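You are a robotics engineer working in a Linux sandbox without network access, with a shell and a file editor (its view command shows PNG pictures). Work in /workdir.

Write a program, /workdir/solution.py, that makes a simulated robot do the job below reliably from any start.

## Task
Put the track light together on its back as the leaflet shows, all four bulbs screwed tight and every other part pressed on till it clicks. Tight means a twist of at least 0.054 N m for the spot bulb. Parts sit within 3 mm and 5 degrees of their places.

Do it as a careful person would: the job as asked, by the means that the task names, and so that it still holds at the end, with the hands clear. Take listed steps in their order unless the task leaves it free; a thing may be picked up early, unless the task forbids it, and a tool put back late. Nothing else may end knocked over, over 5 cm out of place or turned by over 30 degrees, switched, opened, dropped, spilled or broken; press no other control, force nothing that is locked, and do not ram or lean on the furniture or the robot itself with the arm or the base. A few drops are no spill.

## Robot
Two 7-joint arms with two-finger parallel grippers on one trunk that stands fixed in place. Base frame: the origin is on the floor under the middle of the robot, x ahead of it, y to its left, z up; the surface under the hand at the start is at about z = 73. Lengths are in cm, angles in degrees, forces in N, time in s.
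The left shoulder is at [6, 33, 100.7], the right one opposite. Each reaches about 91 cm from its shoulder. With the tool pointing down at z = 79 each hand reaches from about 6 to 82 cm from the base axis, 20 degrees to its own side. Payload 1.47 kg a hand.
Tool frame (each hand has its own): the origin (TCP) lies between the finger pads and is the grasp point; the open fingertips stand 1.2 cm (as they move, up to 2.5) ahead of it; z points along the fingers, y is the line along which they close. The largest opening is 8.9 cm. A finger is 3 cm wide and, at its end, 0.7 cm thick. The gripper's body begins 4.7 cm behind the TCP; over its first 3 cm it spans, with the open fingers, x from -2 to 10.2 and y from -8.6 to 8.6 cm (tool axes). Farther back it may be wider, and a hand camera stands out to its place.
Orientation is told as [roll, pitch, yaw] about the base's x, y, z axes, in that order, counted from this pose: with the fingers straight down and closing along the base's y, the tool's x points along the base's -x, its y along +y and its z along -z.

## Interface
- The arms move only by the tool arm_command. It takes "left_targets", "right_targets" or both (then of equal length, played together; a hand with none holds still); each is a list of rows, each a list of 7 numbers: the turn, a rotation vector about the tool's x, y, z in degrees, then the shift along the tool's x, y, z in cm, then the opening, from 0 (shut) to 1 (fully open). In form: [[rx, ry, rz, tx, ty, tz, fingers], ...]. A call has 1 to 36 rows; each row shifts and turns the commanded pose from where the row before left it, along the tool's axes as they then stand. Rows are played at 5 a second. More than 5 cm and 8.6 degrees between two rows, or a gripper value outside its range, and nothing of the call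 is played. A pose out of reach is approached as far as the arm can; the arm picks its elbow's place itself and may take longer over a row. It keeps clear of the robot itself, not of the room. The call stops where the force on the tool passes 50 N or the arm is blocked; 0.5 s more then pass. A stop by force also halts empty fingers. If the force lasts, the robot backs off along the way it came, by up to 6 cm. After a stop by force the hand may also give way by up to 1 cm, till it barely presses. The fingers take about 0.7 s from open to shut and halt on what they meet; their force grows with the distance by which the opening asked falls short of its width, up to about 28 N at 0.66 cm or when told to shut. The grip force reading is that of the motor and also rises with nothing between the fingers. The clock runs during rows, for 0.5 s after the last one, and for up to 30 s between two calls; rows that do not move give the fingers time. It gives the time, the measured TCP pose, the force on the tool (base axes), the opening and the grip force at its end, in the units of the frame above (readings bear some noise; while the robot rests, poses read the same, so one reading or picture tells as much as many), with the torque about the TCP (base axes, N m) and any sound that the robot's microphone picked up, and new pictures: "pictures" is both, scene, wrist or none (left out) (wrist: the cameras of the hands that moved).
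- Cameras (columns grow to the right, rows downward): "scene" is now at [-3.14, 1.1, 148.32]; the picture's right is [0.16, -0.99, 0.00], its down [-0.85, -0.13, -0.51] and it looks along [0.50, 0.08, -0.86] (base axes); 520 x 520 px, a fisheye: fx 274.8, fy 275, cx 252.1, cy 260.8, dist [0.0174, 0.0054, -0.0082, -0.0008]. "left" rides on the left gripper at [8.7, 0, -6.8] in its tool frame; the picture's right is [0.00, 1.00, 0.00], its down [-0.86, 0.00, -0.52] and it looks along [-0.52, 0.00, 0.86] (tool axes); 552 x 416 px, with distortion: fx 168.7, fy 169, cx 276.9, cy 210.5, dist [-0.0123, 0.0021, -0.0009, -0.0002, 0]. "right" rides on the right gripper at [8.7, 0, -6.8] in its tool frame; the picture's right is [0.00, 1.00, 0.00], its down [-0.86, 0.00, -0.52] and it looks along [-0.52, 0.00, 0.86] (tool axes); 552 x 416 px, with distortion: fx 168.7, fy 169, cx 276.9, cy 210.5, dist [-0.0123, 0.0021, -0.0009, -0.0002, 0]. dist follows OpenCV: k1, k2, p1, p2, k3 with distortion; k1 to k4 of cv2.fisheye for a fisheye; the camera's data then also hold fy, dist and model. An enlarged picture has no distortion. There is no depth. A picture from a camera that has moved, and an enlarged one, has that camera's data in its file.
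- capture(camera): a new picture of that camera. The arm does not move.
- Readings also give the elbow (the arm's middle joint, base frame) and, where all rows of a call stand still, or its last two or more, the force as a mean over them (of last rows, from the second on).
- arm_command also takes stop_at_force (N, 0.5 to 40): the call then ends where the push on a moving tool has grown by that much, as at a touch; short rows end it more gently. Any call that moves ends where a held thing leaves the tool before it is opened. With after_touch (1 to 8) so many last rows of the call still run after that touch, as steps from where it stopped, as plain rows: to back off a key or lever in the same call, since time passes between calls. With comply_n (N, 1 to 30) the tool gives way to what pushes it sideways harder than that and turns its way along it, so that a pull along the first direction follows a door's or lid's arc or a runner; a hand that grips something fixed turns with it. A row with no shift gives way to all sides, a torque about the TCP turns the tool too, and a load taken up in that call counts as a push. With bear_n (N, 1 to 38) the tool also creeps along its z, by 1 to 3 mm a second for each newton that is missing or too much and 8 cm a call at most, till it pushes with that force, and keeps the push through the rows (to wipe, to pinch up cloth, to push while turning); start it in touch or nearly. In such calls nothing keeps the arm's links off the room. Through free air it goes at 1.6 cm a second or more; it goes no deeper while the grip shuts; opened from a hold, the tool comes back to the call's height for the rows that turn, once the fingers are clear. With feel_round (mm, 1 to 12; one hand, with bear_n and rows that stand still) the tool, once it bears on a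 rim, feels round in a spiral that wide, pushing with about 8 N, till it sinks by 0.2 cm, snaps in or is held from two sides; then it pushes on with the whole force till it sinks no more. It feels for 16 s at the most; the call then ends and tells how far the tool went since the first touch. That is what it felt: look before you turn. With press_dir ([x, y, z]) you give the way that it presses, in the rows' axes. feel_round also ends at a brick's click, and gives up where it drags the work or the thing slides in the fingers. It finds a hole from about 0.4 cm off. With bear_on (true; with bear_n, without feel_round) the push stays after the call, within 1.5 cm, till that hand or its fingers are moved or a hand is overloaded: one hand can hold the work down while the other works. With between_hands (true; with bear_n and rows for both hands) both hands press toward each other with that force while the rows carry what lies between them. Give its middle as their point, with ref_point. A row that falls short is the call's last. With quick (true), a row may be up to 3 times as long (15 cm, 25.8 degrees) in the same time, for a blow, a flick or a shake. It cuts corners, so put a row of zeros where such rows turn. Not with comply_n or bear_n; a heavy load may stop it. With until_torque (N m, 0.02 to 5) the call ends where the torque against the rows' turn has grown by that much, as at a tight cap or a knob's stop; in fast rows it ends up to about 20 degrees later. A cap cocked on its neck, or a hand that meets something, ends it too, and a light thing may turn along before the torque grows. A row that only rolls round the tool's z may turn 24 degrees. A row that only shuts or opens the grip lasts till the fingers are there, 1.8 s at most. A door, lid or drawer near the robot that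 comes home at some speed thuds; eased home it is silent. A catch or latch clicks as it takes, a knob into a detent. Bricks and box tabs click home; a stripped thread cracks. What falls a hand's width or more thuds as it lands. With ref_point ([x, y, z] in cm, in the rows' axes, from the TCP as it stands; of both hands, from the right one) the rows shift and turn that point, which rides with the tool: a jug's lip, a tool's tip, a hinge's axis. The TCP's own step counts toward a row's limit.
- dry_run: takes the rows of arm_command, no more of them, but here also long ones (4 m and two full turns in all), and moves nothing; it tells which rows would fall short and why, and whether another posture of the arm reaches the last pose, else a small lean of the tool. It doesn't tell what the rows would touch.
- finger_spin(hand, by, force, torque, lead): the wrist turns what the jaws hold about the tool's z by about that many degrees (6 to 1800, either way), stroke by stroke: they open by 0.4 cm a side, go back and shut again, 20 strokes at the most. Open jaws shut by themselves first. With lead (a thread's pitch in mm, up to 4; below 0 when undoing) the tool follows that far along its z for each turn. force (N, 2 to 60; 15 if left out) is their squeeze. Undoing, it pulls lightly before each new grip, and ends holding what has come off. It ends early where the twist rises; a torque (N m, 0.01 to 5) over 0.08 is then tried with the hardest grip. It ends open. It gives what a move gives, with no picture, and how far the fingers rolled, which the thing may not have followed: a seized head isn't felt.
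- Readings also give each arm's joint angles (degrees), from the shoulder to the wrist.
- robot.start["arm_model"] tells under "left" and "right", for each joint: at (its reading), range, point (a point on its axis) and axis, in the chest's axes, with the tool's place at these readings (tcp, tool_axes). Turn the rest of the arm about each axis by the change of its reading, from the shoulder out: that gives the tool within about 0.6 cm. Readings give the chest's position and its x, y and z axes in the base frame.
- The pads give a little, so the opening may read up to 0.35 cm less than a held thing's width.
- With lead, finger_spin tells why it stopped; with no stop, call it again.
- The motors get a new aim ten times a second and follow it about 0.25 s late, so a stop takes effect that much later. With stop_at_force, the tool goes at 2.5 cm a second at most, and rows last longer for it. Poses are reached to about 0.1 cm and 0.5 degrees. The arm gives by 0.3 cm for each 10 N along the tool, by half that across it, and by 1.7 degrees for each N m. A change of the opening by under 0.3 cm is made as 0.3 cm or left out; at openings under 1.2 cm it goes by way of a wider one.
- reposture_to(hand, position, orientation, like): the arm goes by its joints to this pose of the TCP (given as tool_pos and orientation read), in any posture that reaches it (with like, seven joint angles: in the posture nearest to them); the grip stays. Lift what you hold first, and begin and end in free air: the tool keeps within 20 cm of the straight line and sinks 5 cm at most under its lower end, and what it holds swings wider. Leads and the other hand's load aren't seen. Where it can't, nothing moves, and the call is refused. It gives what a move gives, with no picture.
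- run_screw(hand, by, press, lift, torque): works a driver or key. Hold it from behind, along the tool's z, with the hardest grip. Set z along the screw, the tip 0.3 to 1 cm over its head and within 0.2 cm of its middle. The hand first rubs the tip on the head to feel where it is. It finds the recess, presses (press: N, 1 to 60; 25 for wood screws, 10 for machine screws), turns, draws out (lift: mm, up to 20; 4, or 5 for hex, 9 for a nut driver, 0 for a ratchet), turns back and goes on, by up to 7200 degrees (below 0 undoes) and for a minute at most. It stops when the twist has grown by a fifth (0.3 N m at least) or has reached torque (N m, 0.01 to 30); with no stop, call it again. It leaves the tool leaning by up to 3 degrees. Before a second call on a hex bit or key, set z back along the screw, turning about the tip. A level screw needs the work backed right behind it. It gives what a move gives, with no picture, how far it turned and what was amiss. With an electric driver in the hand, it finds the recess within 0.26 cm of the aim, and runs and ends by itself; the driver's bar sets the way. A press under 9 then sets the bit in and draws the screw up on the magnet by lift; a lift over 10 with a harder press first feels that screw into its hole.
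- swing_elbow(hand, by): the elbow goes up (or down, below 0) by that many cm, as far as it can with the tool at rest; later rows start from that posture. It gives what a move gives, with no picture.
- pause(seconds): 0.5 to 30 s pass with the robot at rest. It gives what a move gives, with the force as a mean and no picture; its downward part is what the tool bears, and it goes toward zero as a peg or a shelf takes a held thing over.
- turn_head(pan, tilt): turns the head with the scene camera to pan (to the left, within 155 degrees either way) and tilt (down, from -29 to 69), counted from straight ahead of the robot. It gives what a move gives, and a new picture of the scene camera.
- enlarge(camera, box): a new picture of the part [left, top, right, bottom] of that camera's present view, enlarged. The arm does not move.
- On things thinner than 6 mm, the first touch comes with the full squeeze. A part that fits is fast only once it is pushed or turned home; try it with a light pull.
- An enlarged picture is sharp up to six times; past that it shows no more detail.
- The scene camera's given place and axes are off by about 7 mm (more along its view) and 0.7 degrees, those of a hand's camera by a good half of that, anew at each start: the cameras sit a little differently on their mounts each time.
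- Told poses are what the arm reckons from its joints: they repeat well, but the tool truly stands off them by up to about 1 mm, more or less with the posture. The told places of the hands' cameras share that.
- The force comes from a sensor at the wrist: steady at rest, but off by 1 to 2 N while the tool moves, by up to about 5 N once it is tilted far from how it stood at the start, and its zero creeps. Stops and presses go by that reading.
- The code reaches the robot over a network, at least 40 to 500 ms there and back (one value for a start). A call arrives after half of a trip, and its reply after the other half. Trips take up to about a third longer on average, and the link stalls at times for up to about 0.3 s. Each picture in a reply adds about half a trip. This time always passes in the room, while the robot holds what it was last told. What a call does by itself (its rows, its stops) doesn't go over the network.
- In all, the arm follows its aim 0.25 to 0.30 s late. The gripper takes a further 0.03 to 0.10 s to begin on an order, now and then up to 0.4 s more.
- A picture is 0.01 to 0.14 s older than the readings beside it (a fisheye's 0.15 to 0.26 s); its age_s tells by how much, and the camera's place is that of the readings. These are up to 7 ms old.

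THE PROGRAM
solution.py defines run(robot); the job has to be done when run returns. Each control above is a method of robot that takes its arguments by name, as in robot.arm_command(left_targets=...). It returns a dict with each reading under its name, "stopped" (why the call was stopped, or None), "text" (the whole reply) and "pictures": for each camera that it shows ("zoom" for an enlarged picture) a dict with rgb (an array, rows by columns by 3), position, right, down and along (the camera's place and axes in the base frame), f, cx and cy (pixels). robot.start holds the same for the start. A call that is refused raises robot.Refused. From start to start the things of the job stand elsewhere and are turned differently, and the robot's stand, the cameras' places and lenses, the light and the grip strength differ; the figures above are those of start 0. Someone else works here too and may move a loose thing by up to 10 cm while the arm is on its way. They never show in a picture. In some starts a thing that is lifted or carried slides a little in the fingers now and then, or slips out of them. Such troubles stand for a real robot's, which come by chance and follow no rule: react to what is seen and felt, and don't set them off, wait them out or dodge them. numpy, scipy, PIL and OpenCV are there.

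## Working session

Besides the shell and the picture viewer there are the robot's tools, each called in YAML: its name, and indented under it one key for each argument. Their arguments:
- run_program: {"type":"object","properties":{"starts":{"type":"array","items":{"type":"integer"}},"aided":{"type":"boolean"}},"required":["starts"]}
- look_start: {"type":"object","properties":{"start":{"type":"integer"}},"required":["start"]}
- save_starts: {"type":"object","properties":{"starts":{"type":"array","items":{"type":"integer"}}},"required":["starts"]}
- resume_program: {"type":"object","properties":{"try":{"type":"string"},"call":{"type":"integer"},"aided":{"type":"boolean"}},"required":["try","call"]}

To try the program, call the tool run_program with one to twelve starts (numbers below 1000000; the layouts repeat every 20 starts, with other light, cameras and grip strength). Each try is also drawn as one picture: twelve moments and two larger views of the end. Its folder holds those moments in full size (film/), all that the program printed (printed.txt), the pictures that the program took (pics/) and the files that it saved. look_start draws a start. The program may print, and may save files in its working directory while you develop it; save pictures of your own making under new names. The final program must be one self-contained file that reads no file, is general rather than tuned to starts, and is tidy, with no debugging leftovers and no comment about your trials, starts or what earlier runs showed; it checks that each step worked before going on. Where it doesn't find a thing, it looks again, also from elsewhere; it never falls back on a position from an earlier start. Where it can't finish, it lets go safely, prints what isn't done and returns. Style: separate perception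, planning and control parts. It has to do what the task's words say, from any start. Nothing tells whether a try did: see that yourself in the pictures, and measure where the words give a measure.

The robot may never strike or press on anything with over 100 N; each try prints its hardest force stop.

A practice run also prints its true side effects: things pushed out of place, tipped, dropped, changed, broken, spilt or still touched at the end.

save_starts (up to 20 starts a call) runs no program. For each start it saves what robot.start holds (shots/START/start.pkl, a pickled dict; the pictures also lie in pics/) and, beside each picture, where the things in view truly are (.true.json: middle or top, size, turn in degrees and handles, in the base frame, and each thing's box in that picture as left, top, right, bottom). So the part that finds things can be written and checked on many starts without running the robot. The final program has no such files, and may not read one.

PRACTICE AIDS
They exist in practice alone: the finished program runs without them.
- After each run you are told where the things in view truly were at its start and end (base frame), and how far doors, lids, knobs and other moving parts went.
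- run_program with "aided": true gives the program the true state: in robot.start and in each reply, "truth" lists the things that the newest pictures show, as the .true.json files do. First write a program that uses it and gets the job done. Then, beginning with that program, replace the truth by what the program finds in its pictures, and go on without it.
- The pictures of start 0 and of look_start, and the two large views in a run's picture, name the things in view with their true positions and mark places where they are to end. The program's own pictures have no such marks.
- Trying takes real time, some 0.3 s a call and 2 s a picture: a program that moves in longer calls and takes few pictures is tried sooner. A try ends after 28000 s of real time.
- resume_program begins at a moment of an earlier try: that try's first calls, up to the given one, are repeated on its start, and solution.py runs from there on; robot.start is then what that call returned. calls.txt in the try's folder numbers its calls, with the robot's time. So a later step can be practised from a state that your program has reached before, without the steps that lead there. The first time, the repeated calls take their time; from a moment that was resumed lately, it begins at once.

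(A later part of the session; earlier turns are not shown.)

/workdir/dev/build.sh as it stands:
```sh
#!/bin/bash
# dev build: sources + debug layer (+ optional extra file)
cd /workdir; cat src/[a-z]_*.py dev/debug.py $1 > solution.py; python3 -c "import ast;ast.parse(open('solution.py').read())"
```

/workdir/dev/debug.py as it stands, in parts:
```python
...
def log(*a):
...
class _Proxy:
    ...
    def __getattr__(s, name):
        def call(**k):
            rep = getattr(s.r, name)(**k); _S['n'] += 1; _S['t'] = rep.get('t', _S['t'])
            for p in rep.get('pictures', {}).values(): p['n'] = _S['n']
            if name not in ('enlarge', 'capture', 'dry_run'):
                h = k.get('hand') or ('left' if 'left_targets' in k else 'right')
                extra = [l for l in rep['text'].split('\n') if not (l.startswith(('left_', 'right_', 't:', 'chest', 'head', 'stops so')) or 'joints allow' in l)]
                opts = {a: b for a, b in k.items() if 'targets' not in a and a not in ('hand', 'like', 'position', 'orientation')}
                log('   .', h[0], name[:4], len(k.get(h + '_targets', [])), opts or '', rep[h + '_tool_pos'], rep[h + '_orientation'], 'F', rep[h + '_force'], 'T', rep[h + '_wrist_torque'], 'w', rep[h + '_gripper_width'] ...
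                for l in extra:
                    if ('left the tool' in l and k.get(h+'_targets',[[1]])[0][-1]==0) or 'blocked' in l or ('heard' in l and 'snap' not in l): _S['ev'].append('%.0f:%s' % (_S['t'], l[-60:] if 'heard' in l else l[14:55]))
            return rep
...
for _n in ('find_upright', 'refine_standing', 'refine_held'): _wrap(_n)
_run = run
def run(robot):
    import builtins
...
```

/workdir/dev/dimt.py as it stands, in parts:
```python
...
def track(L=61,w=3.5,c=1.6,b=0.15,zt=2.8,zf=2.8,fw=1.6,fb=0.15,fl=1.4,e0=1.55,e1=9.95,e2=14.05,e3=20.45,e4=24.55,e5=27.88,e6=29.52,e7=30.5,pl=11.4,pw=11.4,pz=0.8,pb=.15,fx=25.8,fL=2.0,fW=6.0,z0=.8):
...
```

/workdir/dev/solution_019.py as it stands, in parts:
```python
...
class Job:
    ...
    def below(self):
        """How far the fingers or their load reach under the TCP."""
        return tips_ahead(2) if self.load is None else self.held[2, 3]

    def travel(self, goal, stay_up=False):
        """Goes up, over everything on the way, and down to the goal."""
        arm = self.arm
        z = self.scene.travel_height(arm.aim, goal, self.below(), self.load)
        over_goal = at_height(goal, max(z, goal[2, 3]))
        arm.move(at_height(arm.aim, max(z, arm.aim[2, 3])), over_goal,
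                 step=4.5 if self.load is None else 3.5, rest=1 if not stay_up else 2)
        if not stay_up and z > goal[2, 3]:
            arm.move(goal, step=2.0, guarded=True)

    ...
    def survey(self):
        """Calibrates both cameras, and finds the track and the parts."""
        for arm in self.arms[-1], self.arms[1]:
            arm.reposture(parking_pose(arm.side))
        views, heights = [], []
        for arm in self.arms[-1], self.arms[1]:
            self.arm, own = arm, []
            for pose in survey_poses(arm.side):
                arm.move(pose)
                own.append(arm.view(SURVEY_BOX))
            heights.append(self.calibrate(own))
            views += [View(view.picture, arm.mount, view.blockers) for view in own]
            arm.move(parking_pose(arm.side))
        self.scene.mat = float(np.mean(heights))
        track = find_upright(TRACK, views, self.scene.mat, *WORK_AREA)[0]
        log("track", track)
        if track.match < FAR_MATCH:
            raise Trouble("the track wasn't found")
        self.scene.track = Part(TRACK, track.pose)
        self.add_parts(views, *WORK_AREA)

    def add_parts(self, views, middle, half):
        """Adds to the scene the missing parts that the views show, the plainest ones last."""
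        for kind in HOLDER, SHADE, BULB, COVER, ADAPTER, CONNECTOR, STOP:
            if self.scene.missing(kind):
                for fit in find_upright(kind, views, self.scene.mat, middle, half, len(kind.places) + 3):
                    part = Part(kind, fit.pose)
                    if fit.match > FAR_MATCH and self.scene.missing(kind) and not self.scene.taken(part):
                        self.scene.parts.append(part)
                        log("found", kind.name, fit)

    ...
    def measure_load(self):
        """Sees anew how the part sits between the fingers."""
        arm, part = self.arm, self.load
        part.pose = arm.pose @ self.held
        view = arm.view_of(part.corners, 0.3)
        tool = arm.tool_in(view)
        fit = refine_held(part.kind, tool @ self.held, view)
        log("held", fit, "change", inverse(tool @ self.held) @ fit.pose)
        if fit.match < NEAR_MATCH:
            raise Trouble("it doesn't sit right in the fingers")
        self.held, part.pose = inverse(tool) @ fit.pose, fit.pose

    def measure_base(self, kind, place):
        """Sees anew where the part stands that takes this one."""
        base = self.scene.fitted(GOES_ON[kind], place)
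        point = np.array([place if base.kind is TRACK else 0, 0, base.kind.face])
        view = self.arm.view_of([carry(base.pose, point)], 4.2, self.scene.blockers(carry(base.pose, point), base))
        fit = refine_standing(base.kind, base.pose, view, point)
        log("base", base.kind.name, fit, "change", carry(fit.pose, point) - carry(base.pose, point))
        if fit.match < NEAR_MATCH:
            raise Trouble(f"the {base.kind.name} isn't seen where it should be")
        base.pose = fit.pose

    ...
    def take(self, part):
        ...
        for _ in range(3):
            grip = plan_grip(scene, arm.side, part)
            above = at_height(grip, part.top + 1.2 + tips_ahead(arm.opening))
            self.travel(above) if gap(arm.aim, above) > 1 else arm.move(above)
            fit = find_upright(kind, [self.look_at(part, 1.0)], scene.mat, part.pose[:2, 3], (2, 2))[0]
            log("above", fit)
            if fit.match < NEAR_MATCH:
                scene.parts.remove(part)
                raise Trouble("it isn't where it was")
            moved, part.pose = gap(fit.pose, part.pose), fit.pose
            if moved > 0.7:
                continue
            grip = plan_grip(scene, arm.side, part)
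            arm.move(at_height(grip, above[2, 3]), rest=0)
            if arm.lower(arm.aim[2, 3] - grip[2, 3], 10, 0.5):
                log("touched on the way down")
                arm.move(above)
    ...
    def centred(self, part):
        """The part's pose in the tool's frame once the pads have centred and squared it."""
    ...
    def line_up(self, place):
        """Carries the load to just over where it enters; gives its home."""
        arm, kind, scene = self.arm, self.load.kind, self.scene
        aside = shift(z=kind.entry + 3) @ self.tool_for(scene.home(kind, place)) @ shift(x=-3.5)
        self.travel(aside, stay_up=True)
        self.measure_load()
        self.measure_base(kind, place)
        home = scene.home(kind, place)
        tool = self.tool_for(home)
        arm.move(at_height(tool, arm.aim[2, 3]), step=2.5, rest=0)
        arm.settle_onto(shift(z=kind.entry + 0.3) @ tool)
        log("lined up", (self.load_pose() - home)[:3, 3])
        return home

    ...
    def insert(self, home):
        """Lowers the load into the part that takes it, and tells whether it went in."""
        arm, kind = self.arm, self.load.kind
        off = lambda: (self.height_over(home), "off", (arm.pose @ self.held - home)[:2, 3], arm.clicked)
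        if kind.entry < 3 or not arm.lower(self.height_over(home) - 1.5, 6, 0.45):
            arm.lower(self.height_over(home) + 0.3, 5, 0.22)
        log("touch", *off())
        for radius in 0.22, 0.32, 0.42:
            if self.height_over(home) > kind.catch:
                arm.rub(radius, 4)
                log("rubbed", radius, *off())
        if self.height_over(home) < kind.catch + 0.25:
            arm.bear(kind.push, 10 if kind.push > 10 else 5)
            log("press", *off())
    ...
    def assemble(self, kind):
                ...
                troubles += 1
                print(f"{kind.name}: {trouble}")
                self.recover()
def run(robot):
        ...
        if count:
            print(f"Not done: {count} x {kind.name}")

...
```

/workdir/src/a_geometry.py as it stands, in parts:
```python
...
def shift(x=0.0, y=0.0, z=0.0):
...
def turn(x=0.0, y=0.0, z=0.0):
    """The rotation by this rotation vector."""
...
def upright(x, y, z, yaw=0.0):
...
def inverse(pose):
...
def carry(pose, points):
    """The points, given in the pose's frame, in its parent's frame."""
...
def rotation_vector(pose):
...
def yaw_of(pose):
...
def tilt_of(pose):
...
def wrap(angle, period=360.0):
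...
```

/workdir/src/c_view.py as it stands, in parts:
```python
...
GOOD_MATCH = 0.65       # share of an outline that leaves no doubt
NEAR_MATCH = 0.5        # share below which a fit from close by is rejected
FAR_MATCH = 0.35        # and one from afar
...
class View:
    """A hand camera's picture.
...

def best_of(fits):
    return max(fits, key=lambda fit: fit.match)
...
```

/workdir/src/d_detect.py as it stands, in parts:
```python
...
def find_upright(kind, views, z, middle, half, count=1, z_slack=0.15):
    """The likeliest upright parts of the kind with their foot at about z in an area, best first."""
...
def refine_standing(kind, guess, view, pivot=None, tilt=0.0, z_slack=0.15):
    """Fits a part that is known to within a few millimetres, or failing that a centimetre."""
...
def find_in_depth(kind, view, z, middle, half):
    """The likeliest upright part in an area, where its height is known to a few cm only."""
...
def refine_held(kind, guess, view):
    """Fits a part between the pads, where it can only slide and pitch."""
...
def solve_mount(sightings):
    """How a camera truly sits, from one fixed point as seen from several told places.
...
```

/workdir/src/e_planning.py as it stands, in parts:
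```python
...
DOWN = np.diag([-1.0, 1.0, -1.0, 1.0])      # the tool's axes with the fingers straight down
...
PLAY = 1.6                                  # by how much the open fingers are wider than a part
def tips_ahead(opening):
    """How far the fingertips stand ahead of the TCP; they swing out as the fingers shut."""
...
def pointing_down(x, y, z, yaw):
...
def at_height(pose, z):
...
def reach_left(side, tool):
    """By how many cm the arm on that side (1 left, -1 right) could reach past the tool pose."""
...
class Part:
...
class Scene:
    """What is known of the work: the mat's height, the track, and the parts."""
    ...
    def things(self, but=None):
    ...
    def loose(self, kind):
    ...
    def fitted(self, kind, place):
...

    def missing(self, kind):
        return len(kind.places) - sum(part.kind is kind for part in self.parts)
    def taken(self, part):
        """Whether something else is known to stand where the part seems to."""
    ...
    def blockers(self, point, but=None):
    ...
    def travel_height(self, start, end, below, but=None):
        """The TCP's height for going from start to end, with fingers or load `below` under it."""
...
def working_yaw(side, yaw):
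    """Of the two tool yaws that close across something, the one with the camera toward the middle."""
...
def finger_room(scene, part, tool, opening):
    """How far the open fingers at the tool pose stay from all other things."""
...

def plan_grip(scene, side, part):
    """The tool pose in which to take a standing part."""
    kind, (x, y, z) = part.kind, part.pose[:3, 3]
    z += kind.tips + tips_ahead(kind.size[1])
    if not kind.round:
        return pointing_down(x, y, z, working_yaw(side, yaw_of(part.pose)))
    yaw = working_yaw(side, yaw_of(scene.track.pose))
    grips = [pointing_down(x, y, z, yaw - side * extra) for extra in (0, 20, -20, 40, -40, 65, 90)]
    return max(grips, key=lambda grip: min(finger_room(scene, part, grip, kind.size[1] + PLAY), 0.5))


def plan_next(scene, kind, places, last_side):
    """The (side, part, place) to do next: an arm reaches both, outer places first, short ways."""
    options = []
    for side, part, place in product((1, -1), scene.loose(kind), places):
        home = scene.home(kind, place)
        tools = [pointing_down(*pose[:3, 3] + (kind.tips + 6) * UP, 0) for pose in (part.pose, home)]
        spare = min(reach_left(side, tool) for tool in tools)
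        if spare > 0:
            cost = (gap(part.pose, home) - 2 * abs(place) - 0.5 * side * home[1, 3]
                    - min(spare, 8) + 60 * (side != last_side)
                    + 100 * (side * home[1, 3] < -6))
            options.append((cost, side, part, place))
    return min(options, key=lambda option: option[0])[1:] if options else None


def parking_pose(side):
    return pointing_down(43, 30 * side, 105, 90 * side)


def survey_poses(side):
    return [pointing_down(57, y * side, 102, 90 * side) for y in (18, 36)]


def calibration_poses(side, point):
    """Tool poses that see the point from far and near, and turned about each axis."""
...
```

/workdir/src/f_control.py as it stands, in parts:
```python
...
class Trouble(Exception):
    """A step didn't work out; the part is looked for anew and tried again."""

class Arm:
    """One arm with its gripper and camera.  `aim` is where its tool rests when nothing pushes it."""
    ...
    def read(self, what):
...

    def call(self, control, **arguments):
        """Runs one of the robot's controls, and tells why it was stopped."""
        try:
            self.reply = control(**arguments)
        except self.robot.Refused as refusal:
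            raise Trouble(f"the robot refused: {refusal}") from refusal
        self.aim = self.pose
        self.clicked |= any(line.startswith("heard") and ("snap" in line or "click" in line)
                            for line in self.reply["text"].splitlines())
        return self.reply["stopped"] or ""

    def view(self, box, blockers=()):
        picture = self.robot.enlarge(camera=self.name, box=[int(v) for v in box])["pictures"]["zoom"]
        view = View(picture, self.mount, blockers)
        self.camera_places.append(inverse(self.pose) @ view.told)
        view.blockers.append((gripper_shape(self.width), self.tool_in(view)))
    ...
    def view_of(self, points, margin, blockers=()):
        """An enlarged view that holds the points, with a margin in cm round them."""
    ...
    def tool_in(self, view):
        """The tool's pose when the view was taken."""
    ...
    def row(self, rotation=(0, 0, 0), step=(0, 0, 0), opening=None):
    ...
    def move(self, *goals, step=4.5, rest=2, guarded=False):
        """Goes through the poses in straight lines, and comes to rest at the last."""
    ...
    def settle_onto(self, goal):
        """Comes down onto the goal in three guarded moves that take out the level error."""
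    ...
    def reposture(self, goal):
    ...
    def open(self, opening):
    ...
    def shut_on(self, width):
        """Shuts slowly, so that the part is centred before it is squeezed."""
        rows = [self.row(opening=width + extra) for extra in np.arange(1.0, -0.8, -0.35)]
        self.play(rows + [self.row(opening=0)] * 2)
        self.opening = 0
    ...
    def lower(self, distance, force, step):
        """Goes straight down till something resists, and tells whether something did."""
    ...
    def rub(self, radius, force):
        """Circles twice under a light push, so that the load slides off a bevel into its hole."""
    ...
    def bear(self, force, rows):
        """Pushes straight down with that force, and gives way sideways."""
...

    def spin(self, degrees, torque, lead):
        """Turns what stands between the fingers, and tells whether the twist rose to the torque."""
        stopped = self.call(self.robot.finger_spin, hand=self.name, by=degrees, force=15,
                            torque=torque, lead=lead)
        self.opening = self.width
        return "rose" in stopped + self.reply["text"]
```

```bash
cd /workdir && python3 --version && python3 - <<'E'
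def sub(path, old, new):
    s=open(path).read(); assert s.count(old)==1,(path,old,s.count(old)); open(path,'w').write(s.replace(old,new))
f='src/f_control.py'
sub(f,'''    def call(self, control, **arguments):
        """Runs one of the robot's controls, and tells why it was stopped."""
        try:
            self.reply = control(**arguments)
        except self.robot.Refused as refusal:
            raise Trouble(f"the robot refused: {refusal}") from refusal
        self.aim = self.pose
        self.clicked |= any(line.startswith("heard") and ("snap" in line or "click" in line)
                            for line in self.reply["text"].splitlines())
        return self.reply["stopped"] or ""

    def view(self, box, blockers=()):
        picture = self.robot.enlarge(camera=self.name, box=[int(v) for v in box])["pictures"]["zoom"]
        view = View(picture, self.mount, blockers)
''','''    def ask(self, control, **arguments):
        """Runs one of the robot's controls, and listens for a click."""
        try:
            reply = control(**arguments)
        except self.robot.Refused as refusal:
            raise Trouble(f"the robot refused: {refusal}") from refusal
        self.clicked |= any(line.startswith("heard") and ("snap" in line or "click" in line)
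                            for line in reply["text"].splitlines())
        return reply

    def call(self, control, **arguments):
        """Runs a control that moves the arm, and tells why it was stopped."""
        self.reply = self.ask(control, **arguments)
        self.aim = self.pose
        return self.reply["stopped"] or ""

    def view(self, box, blockers=()):
        reply = self.ask(self.robot.enlarge, camera=self.name, box=[int(v) for v in box])
        view = View(reply["pictures"]["zoom"], self.mount, blockers)
''')
sub(f,'''        rows = [self.row(opening=width + extra) for extra in np.arange(1.0, -0.8, -0.35)]
''','''        rows = [self.row(opening=min(width + extra, self.opening))
                for extra in np.arange(1.0, -0.8, -0.35)]
''')
s=open(f).read(); s=s[:s.index('    def spin(')]+'''    def spin(self, degrees, torque, lead):
        """Turns what stands between the fingers, stroke by stroke, till the twist rises."""
        self.call(self.robot.finger_spin, hand=self.name, by=degrees, force=15, torque=torque,
                  lead=np.copysign(lead, degrees))
        self.opening = self.width

    def twist_after(self, rows, **options):
        """Plays the rows, and gives the torque against a clockwise turn of the tool."""
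        self.play(rows, **options)
        return -self.read("wrist_torque") @ self.pose[:3, 2]

    def tighten(self, width, torque):
        """Grips and turns on in short steps, up to about the torque; gives the twist reached.

        A light push keeps the part underneath from swivelling along too early.
        """
        zero = np.mean([self.twist_after([self.row()]) for _ in range(4)])
        self.shut_on(width)
        self.play([self.row()] * 3, bear_n=6)
        twists = []
        while len(twists) < 3 or (len(twists) < 10 and np.mean(twists[-3:]) < torque):
            rows = [self.row((0, 0, 2))] * 2 + [self.row()]
            twists.append(self.twist_after(rows, bear_n=6) - zero)
        return np.mean(twists[-3:])
'''
open(f,'w').write(s)

f='src/e_planning.py'
sub(f,'''    def missing(self, kind):''','''    def open_places(self, kind):
        return [place for place in kind.places if not self.fitted(kind, place)]

    def move_track(self, pose):
        """Takes the track to lie at the pose, with all that is fast on it."""
        old = self.track.pose
        turned = wrap(yaw_of(pose) - yaw_of(old), 180)
        change = upright(*pose[:3, 3], yaw_of(old) + turned) @ inverse(old)
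        for thing in self.things():
            if thing is self.track or thing.place is not None:
                thing.pose = change @ thing.pose

    def missing(self, kind):''')
s=open(f).read()
a=s.index('def plan_grip('); b=s.index('def parking_pose(')
s=s[:a]+'''def plan_grip(scene, side, part):
    """The tool pose in which to take a standing part, and the opening to come down with."""
    kind, (x, y, z) = part.kind, part.pose[:3, 3]
    z += kind.tips + tips_ahead(kind.size[1])
    yaw = working_yaw(side, yaw_of(scene.track.pose if kind.round else part.pose))
    turns = (0, 20, -20, 40, -40, 65, 90) if kind.round else (0,)
    grips = [(pointing_down(x, y, z, yaw - side * extra), kind.size[1] + play)
             for play in (PLAY, 1.1, 0.7) for extra in turns]
    return max(grips, key=lambda grip: min(finger_room(scene, part, *grip), 0.3))


def plan_next(scene, kind, last_side):
    """The (side, part, place) to do next: an arm reaches both, outer places first, short ways."""
    options = []
    for side, part, place in product((1, -1), scene.loose(kind), scene.open_places(kind)):
        home = scene.home(kind, place)
        spare = min(reach_left(side, pointing_down(*pose[:3, 3] + (kind.tips + 6) * UP, 0))
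                    for pose in (part.pose, home))
        if spare > 0:
            way = gap(part.pose, home)
            cost = (way - 2 * abs(place) - 0.5 * side * home[1, 3] - min(spare, 8)
                    + 60 * (side != last_side) + 100 * (side * home[1, 3] < -6)
                    - 300 * (way < kind.size[1]))       # one that sits there already comes first
            options.append((cost, side, part, place))
    return min(options, key=lambda option: option[0])[1:] if options else None


'''+s[b:]
s=s.replace('''def survey_poses(side):
    return [pointing_down(57, y * side, 102, 90 * side) for y in (18, 36)]
''','''def survey_poses(side, attempt):
    """Tool poses that see one arm's half of the work; each attempt looks from elsewhere."""
    x, z = ((57, 102), (50, 104), (62, 100))[attempt]
    return [pointing_down(x, y * side, z, 90 * side) for y in (18 - 3 * attempt, 36 - 2 * attempt)]
''')
open(f,'w').write(s)
E
cat > src/g_job.py <<'E'


# ==================================================================================================
# The job
# ==================================================================================================

TABLE = 73.0                        # the table's height, roughly
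WORK_AREA = (57, 0), (32, 56)       # middle and half size of what the two arms reach
SURVEY_BOX = (96, 0, 456, 270)      # the part of a hand camera's view that is clear of the gripper
TIGHT = 0.054                       # N m
THREAD_LEAD = 3.4                   # mm
MOST_TROUBLES = 6                   # in a row, before the job is given up


class Job:
    def __init__(self, robot):
        self.arms = {1: Arm(robot, "left"), -1: Arm(robot, "right")}
        self.arm = self.arms[-1]        # the arm at work; the other one is parked
        self.scene = Scene(mat=TABLE)
        self.load = None                # the part in the fingers
        self.held = None                # its pose in the tool's frame
        self.origin = None              # where it was taken from

    # Getting about

    def below(self):
        """How far the fingers or their load reach under the TCP."""
        return tips_ahead(2) if self.load is None else self.held[2, 3]

    def travel(self, goal, stay_up=False):
        """Goes up, over everything on the way, and down to the goal."""
        arm = self.arm
        z = self.scene.travel_height(arm.aim, goal, self.below(), self.load)
        arm.move(at_height(arm.aim, max(z, arm.aim[2, 3])), at_height(goal, max(z, goal[2, 3])),
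                 step=4.5 if self.load is None else 3.5)
        if not stay_up and z > goal[2, 3]:
            arm.move(goal, step=2.0, guarded=True)

    def park(self):
        arm = self.arm
        self.travel(parking_pose(arm.side))
        if abs(arm.read("joint angles")[2]) > 15:
            arm.reposture(parking_pose(arm.side))

    def use(self, side):
        if self.arm.side != side:
            self.park()
            self.arm = self.arms[side]

    # Finding things

    def survey(self):
        """Calibrates both cameras, and finds the track and the parts."""
        for side in -1, 1:
            self.arms[side].reposture(parking_pose(side))
        self.scene.mat = float(np.mean([self.calibrate(side) for side in (-1, 1)]))
        pose, views = self.find_track()
        self.scene.track = Part(TRACK, pose)
        self.add_parts(views, *WORK_AREA)

    def overview(self, side, attempt):
        self.use(side)
        views = []
        for pose in survey_poses(side, attempt):
            self.travel(pose)
            views.append(self.arm.view(SURVEY_BOX))
        return views

    def calibrate(self, side):
        """Finds how an arm's camera sits, from a bulb on its side; gives the mat's height."""
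        for attempt in range(3):
            bulb = best_of(find_in_depth(BULB, view, TABLE + up, (52, 22 * side), (18, 20))
                           for view, up in product(self.overview(side, attempt), (-0.5, 2, 4.5)))
            face = self.sight(carry(bulb.pose, BULB.face * UP)) if bulb.match > FAR_MATCH else None
            if face is not None:
                return face[2] - BULB.face
            self.arm.mount = np.eye(4)
        raise Trouble(f"the {self.arm.name} camera finds no bulb to be calibrated on")

    def sight(self, face):
        """Looks at a bulb's face from all round, and gives its place if the views agree."""
        arm, sightings = self.arm, []
        for offset in calibration_offsets(arm.side):
            arm.move(shift(*face) @ offset)
            view = arm.view_of([face], 4.5)
            fit = find_in_depth(BULB, view, face[2] - BULB.face, face, (2.5, 2.5))
            sighting = view.told, carry(inverse(view.pose) @ fit.pose, BULB.face * UP)
            mount, place, miss = solve_mount(sightings + [sighting])
            if fit.match > NEAR_MATCH and miss < 0.07:
                arm.mount, face = mount, place
                sightings.append(sighting)
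            elif not sightings:
                break
        arm.move(pointing_down(*face + 18 * UP, 90 * arm.side), rest=0)
        return face if len(sightings) >= 6 else None

    def find_track(self):
        """Gives the track's pose, and the views of the whole work that show it."""
        for attempt in range(3):
            first = self.arm.side
            views = self.overview(first, attempt) + self.overview(-first, attempt)
            fit = find_upright(TRACK, views, self.scene.mat, *WORK_AREA)[0]
            if fit.match > FAR_MATCH:
                return fit.pose, views
        raise Trouble("the track isn't found")

    def add_parts(self, views, middle, half):
        """Adds to the scene the missing parts that the views show, the plainest ones last."""
        scene = self.scene
        for kind in HOLDER, SHADE, BULB, COVER, ADAPTER, CONNECTOR, STOP:
            if scene.missing(kind):
                for fit in find_upright(kind, views, scene.mat, middle, half, len(kind.places) + 3):
                    part = Part(kind, fit.pose)
                    if fit.match > FAR_MATCH and scene.missing(kind) and not scene.taken(part):
                        scene.parts.append(part)

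    def search(self, kind):
        """Looks for missing parts from above, round the hand first and then all over the mat."""
        near = self.arm.aim[:2, 3]
        spots = [near] + sorted(([57, y] for y in (-30, -10, 10, 30)),
                                key=lambda spot: abs(spot[1] - near[1]))
        for x, y in spots:
            self.use(self.arm.side if self.arm.side * y > -8 else -self.arm.side)
            side = self.arm.side
            self.travel(pointing_down(min(x, 62), y + 4 * side, self.scene.mat + 24, 90 * side))
            self.add_parts([self.arm.view(SURVEY_BOX)], (x, y), (18, 18))
            if not self.scene.missing(kind):
                return

    # Looking closely

    def look_at(self, part, margin):
        return self.arm.view_of(part.corners, margin, self.scene.blockers(part.pose[:3, 3], part))

    def measure_standing(self, part):
        """Sees anew where a part stands that is about to be taken."""
        view = self.look_at(part, 1.0)
        fit = find_upright(part.kind, [view], part.pose[2, 3], part.pose[:2, 3], (2, 2))[0]
        if FAR_MATCH < fit.match < GOOD_MATCH:
            fit = best_of([fit, refine_standing(part.kind, fit.pose, view)])
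        if fit.match < NEAR_MATCH:
            self.scene.parts.remove(part)
            raise Trouble("it isn't where it was")
        part.pose = fit.pose

    def measure_load(self):
        """Sees anew how the part sits between the fingers."""
        arm, part = self.arm, self.load
        part.pose = self.load_pose()
        view = arm.view_of(part.corners, 0.3)
        tool = arm.tool_in(view)
        fit = refine_held(part.kind, tool @ self.held, view)
        if not confirms(fit, tool @ self.held):
            raise Trouble("it doesn't sit right in the fingers")
        self.held, part.pose = inverse(tool) @ fit.pose, fit.pose

    def measure_base(self, kind, place):
        """Sees anew where the part stands that takes this one."""
        base = self.scene.fitted(GOES_ON[kind], place)
        pivot = np.array([place if base.kind is TRACK else 0, 0, base.kind.face])
        point = carry(base.pose, pivot)
        view = self.arm.view_of([point], 4.2, self.scene.blockers(point, base))
        fit = refine_standing(base.kind, base.pose, view, pivot)
        if not confirms(fit, base.pose):
            raise TrackLost(f"the {base.kind.name} isn't seen where it should be")
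        base.pose = fit.pose

    def inspect(self, part, home):
        """Looks how a part sits that was put on, and tells whether it may be home."""
        guess = upright(*home[:3, 3], yaw_of(part.pose))
        view = self.look_at(part, 0.5)
        if part.kind is BULB:
            guess = find_upright(BULB, [view], home[2, 3], home[:2, 3], (1, 1), z_slack=0.5)[0].pose
        fit = refine_standing(part.kind, guess, view, tilt=1.0, z_slack=0.5)
        if fit.match < NEAR_MATCH:
            return True
        part.pose = fit.pose
        return abs(fit.pose[2, 3] - home[2, 3]) < 0.35

    # Taking a part

    def take(self, part):
        arm, width = self.arm, part.kind.size[1]
        for _ in range(3):
            grip, arm.opening = plan_grip(self.scene, arm.side, part)
            above = at_height(grip, part.top + 1.2 + tips_ahead(arm.opening))
            if gap(arm.aim, above) > 1:
                self.travel(above)
            else:
                arm.move(above)
            known = part.pose
            self.measure_standing(part)
            if gap(known, part.pose) > 0.7:
                continue
            if self.straddle(part):
                arm.shut_on(width)
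                if abs(arm.width - width) < 0.35:
                    self.load, self.held, self.origin = part, centred(part, arm.pose), part.pose
                    return
                arm.open(width + PLAY)
            arm.move(at_height(arm.aim, above[2, 3]), step=2.5)
        self.scene.parts.remove(part)
        raise Trouble("it can't be gripped")

    def straddle(self, part):
        """Lowers the open fingers round the part, and tells whether it stands between them."""
        arm = self.arm
        grip, arm.opening = plan_grip(self.scene, arm.side, part)
        arm.move(at_height(grip, arm.aim[2, 3]), rest=0)
        if arm.lower(arm.aim[2, 3] - grip[2, 3], 10, 0.5):
            return False
        fit = refine_standing(part.kind, part.pose, self.look_at(part, 0.3))
        if not confirms(fit, part.pose) or gap(fit.pose, arm.pose) > 0.45:
            return False
        part.pose = fit.pose
        return True

    # Putting a part on

    def load_pose(self):
        return self.arm.pose @ self.held

    def height_over(self, home):
        return self.load_pose()[2, 3] - home[2, 3]

    def line_up(self, place):
        """Carries the load to just over where it enters; gives its home."""
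        arm, kind, scene = self.arm, self.load.kind, self.scene
        tool = plan_setting(arm.side, kind, self.held, scene.home(kind, place))
        self.travel(shift(z=kind.entry + 3) @ tool @ shift(x=-3.5), stay_up=True)
        self.measure_load()
        self.measure_base(kind, place)
        home = scene.home(kind, place)
        tool = plan_setting(arm.side, kind, self.held, home)
        arm.move(at_height(tool, arm.aim[2, 3]), step=2.5, rest=0)
        arm.settle_onto(shift(z=kind.entry + 0.3) @ tool)
        return home

    def insert(self, home):
        """Lowers the load into the part that takes it, and tells whether it went in."""
        arm, kind = self.arm, self.load.kind
        if kind.entry < 3 or not arm.lower(self.height_over(home) - 1.5, 6, 0.45):
            arm.lower(self.height_over(home) + 0.3, 5, 0.22)
        for radius in 0.22, 0.32, 0.42:
            if self.height_over(home) > kind.catch:
                arm.rub(radius, 4)
        if self.height_over(home) < kind.catch + 0.25:
            arm.bear(kind.push, 10 if kind.push > 10 else 5)
        if self.height_over(home) < kind.catch or arm.clicked:
            return True
        arm.bear(2, 8)      # lifting from a hard push would drag the track along
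        return False

    def let_go(self):
        """Opens the fingers, and lifts them clear of the part."""
        arm, part = self.arm, self.load
        part.pose, self.load = self.load_pose(), None
        arm.open(part.kind.size[1] + PLAY)
        self.rise_over(part)

    def rise_over(self, part):
        arm = self.arm
        z = part.top + 2 + tips_ahead(arm.opening)
        arm.move(pointing_down(*arm.aim[:2, 3], z, yaw_of(arm.aim)), step=2.5)

    def press_with_tips(self, part, force):
        arm, kind = self.arm, part.kind
        arm.opening = kind.press_span
        z = part.pose[2, 3] + kind.face + tips_ahead(kind.press_span) + 0.6
        tool = pointing_down(*part.pose[:2, 3], z, yaw_of(arm.aim))
        arm.move(at_height(tool, max(arm.aim[2, 3], z + 1.0)), rest=1)
        arm.settle_onto(tool)
        arm.lower(1.5, 6, 0.25)
        arm.bear(force, 10)
        arm.move(shift(z=2.5) @ tool, step=1.0, rest=0)
        arm.opening = kind.size[1] + PLAY
        self.rise_over(part)

    def press_home(self, home):
        """Lets go of a part that is in, presses it till it clicks, and tells whether it did."""
        part = self.load
        self.let_go()
        for force in 26, 30, 34:
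            if self.inspect(part, home) and self.arm.clicked:
                return True
            self.press_with_tips(part, force)
        return self.inspect(part, home) and self.arm.clicked

    def screw_home(self, home):
        """Screws in a bulb that stands in its holder, and tells whether it is down and tight."""
        arm, part, width = self.arm, self.load, BULB.size[1]
        if tilt_of(self.held @ DOWN) > 2.5 or np.linalg.norm(self.held[:2, 3]) > 0.25:
            self.let_go()
            self.take(part)
        arm.spin(1080, 1.1 * TIGHT, THREAD_LEAD)
        twist = arm.tighten(width, 1.5 * TIGHT)
        self.let_go()
        if self.inspect(part, home) and twist > 1.1 * TIGHT:
            return True
        self.take(part)
        arm.spin(-900, 1.1 * TIGHT, THREAD_LEAD)
        arm.shut_on(width)
        return False

    def install(self, part, place):
        fasten = self.screw_home if part.kind is BULB else self.press_home
        for _ in range(3):
            if self.load is None:
                self.take(part)
            self.arm.clicked = False
            home = self.line_up(place)
            if self.insert(home) and fasten(home):
                part.place = place
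                return
        raise Trouble("it doesn't go on")

    # Troubles

    def recover(self):
        """Frees the hand: what it still holds is stood where it was taken from."""
        arm, part = self.arm, self.load
        if part is None:
            return
        if arm.width > 0.5:
            unsure = 0 if abs(arm.width - part.kind.size[1]) < 0.35 else part.kind.size[2] - part.kind.tips
            self.held = shift(z=unsure) @ self.held
            try:
                self.travel(shift(z=1.5) @ self.origin @ inverse(self.held))
                arm.lower(2 + unsure, 4, 0.3)
            except Trouble as trouble:
                print(f"{part.kind.name}: {trouble}")
        self.scene.parts.remove(part)
        self.load = None
        arm.open(part.kind.size[1] + PLAY)
        arm.move(at_height(arm.aim, max(arm.aim[2, 3], self.scene.mat + 14)), step=2.5)

    def assemble(self, kind):
        """Puts on all parts of one kind."""
        scene, troubles = self.scene, 0
        while scene.open_places(kind):
            try:
                if scene.missing(kind):
                    self.search(kind)
                choice = plan_next(scene, kind, self.arm.side)
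                if choice is None:
                    raise Trouble("none is found within reach")
                side, part, place = choice
                self.use(side)
                self.install(part, place)
                troubles = 0
            except Trouble as trouble:
                print(f"{kind.name}: {trouble}")
                troubles += 1
                self.recover()
                if troubles == MOST_TROUBLES:
                    raise
                if isinstance(trouble, TrackLost):
                    scene.move_track(self.find_track()[0])


def run(robot):
    job = Job(robot)
    try:
        job.survey()
        for kind in LEAFLET_ORDER:
            job.assemble(kind)
    except Trouble as trouble:
        print(f"Given up: {trouble}")
    try:
        job.park()
    except Trouble as trouble:
        print(f"The hand isn't parked: {trouble}")
    undone = [f"{len(places)} x {kind.name}" for kind in LEAFLET_ORDER
              if (places := job.scene.open_places(kind))]
    print("Not done: " + ", ".join(undone) if undone else "The track light is put together.")
E
python3 - <<'E'
def sub(path, old, new):
    s=open(path).read(); assert s.count(old)==1,(path,old,s.count(old)); open(path,'w').write(s.replace(old,new))
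f='/workdir/src/e_planning.py'
s=open(f).read(); s=s[:s.index('def calibration_poses')]+'''def calibration_offsets(side):
    """Tool poses, counted from a point, that see it from far and near and turned about each axis."""
    return [pointing_down(0, 0, 0, side * (90 + yaw)) @ turn(roll, pitch) @ inverse(shift(*seen_at))
            for yaw, roll, pitch, seen_at in ((0, 0, 0, (3, 0, 19)), (0, 0, 0, (7, 0, 8)),
                                              (0, 20, 0, (2, 0, 10)), (70, 0, 0, (2, 0, 8)),
                                              (0, -20, 0, (2, 0, 10)), (-50, 0, 0, (2, 0, 8)),
                                              (0, 0, 20, (2, 0, 10)), (0, 0, -20, (2, 0, 10)))]
'''
open(f,'w').write(s)
sub(f,'''def plan_next(''','''def centred(part, tool):
    """The part's pose in the tool's frame once the pads have centred and squared it."""
    held = inverse(tool) @ part.pose
    held[1, 3] = 0
    if part.kind is BULB:
        return held
    return held @ turn(z=wrap(yaw_of(tool) - yaw_of(part.pose), part.kind.period or 360))


def plan_setting(side, kind, held, home):
    """The tool pose that brings a held part to its home, with the camera toward the middle."""
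    load_yaw = yaw_of(DOWN @ held)
    spin = load_yaw if kind.round else load_yaw - wrap(load_yaw, 180)
    return upright(*home[:3, 3], working_yaw(side, yaw_of(home)) + spin) @ inverse(held)


def plan_next(''')
sub('/workdir/src/c_view.py','''def best_of(fits):''','''def confirms(fit, guess):
    """Whether a close fit is to be trusted; a faint one is, where it agrees with the guess."""
    agrees = np.linalg.norm(fit.pose[:3, 3] - guess[:3, 3]) < 0.2
    return fit.match > (FAR_MATCH if agrees else NEAR_MATCH)


def best_of(fits):''')
sub('/workdir/src/f_control.py','''class Arm:''','''class TrackLost(Trouble):
    """The track, or a part on it, isn't where it was."""


class Arm:''')
# debug layer: log by wrapping
s=open('/workdir/dev/debug.py').read()
s=s.replace('''_run = run
''','''_fmt0 = _fmt
def _fmt(v):
    if isinstance(v, Part): return v.kind.name + _fmt0(v.pose)
    if isinstance(v, Kind): return v.name
    if isinstance(v, View): return 'view'
    if isinstance(v, (list, tuple)): return '(' + ' '.join(map(_fmt, v)) + ')'
    return _fmt0(v)
def _trace(cls, name, enter=False, extra=None):
    f = getattr(cls, name)
    def g(s, *a, **k):
        if enter: log(enter, name, *a)
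        out = f(s, *a, **k)
        if not enter: log('<', name, *a, '->', out, *(extra(s, *a) if extra else ()))
        return out
    setattr(cls, name, g)
def _tracef(name, extra=None):
    f = globals()[name]
    def g(*a, **k):
        out = f(*a, **k); log('  ', name, a[0], '->', out, *(extra(out, *a) if extra else ())); return out
    globals()[name] = g
_tracef('find_upright')
for _n in ('refine_standing', 'refine_held'): _tracef(_n, lambda o, k, g, *r: ('chg', o.pose[:3, 3] - g[:3, 3]))
_trace(Job, 'install', '====='); _trace(Job, 'search', '>>>'); _trace(Job, 'recover', '>>>')
_trace(Job, 'sight', extra=lambda s, *a: (s.arm.mount[:3, 3], rotation_vector(s.arm.mount)))
_trace(Job, 'insert', extra=lambda s, h: (s.load_pose()[:3, 3] - h[:3, 3], s.arm.clicked))
_trace(Job, 'inspect', extra=lambda s, p, h: (p.pose[:3, 3] - h[:3, 3],))
for _n in ('press_home', 'screw_home', 'straddle'): _trace(Job, _n)
_trace(Job, 'survey', extra=lambda s: (s.scene.mat, s.scene.track, len(s.scene.parts)))
_trace(Arm, 'tighten')
_run = run
''')
open('/workdir/dev/debug.py','w').write(s)
E
dev/build.sh; python3 -m pyflakes solution.py 2>&1 | head
```

```text
Python 3.13.15
python3.13: No module named pyflakes
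```

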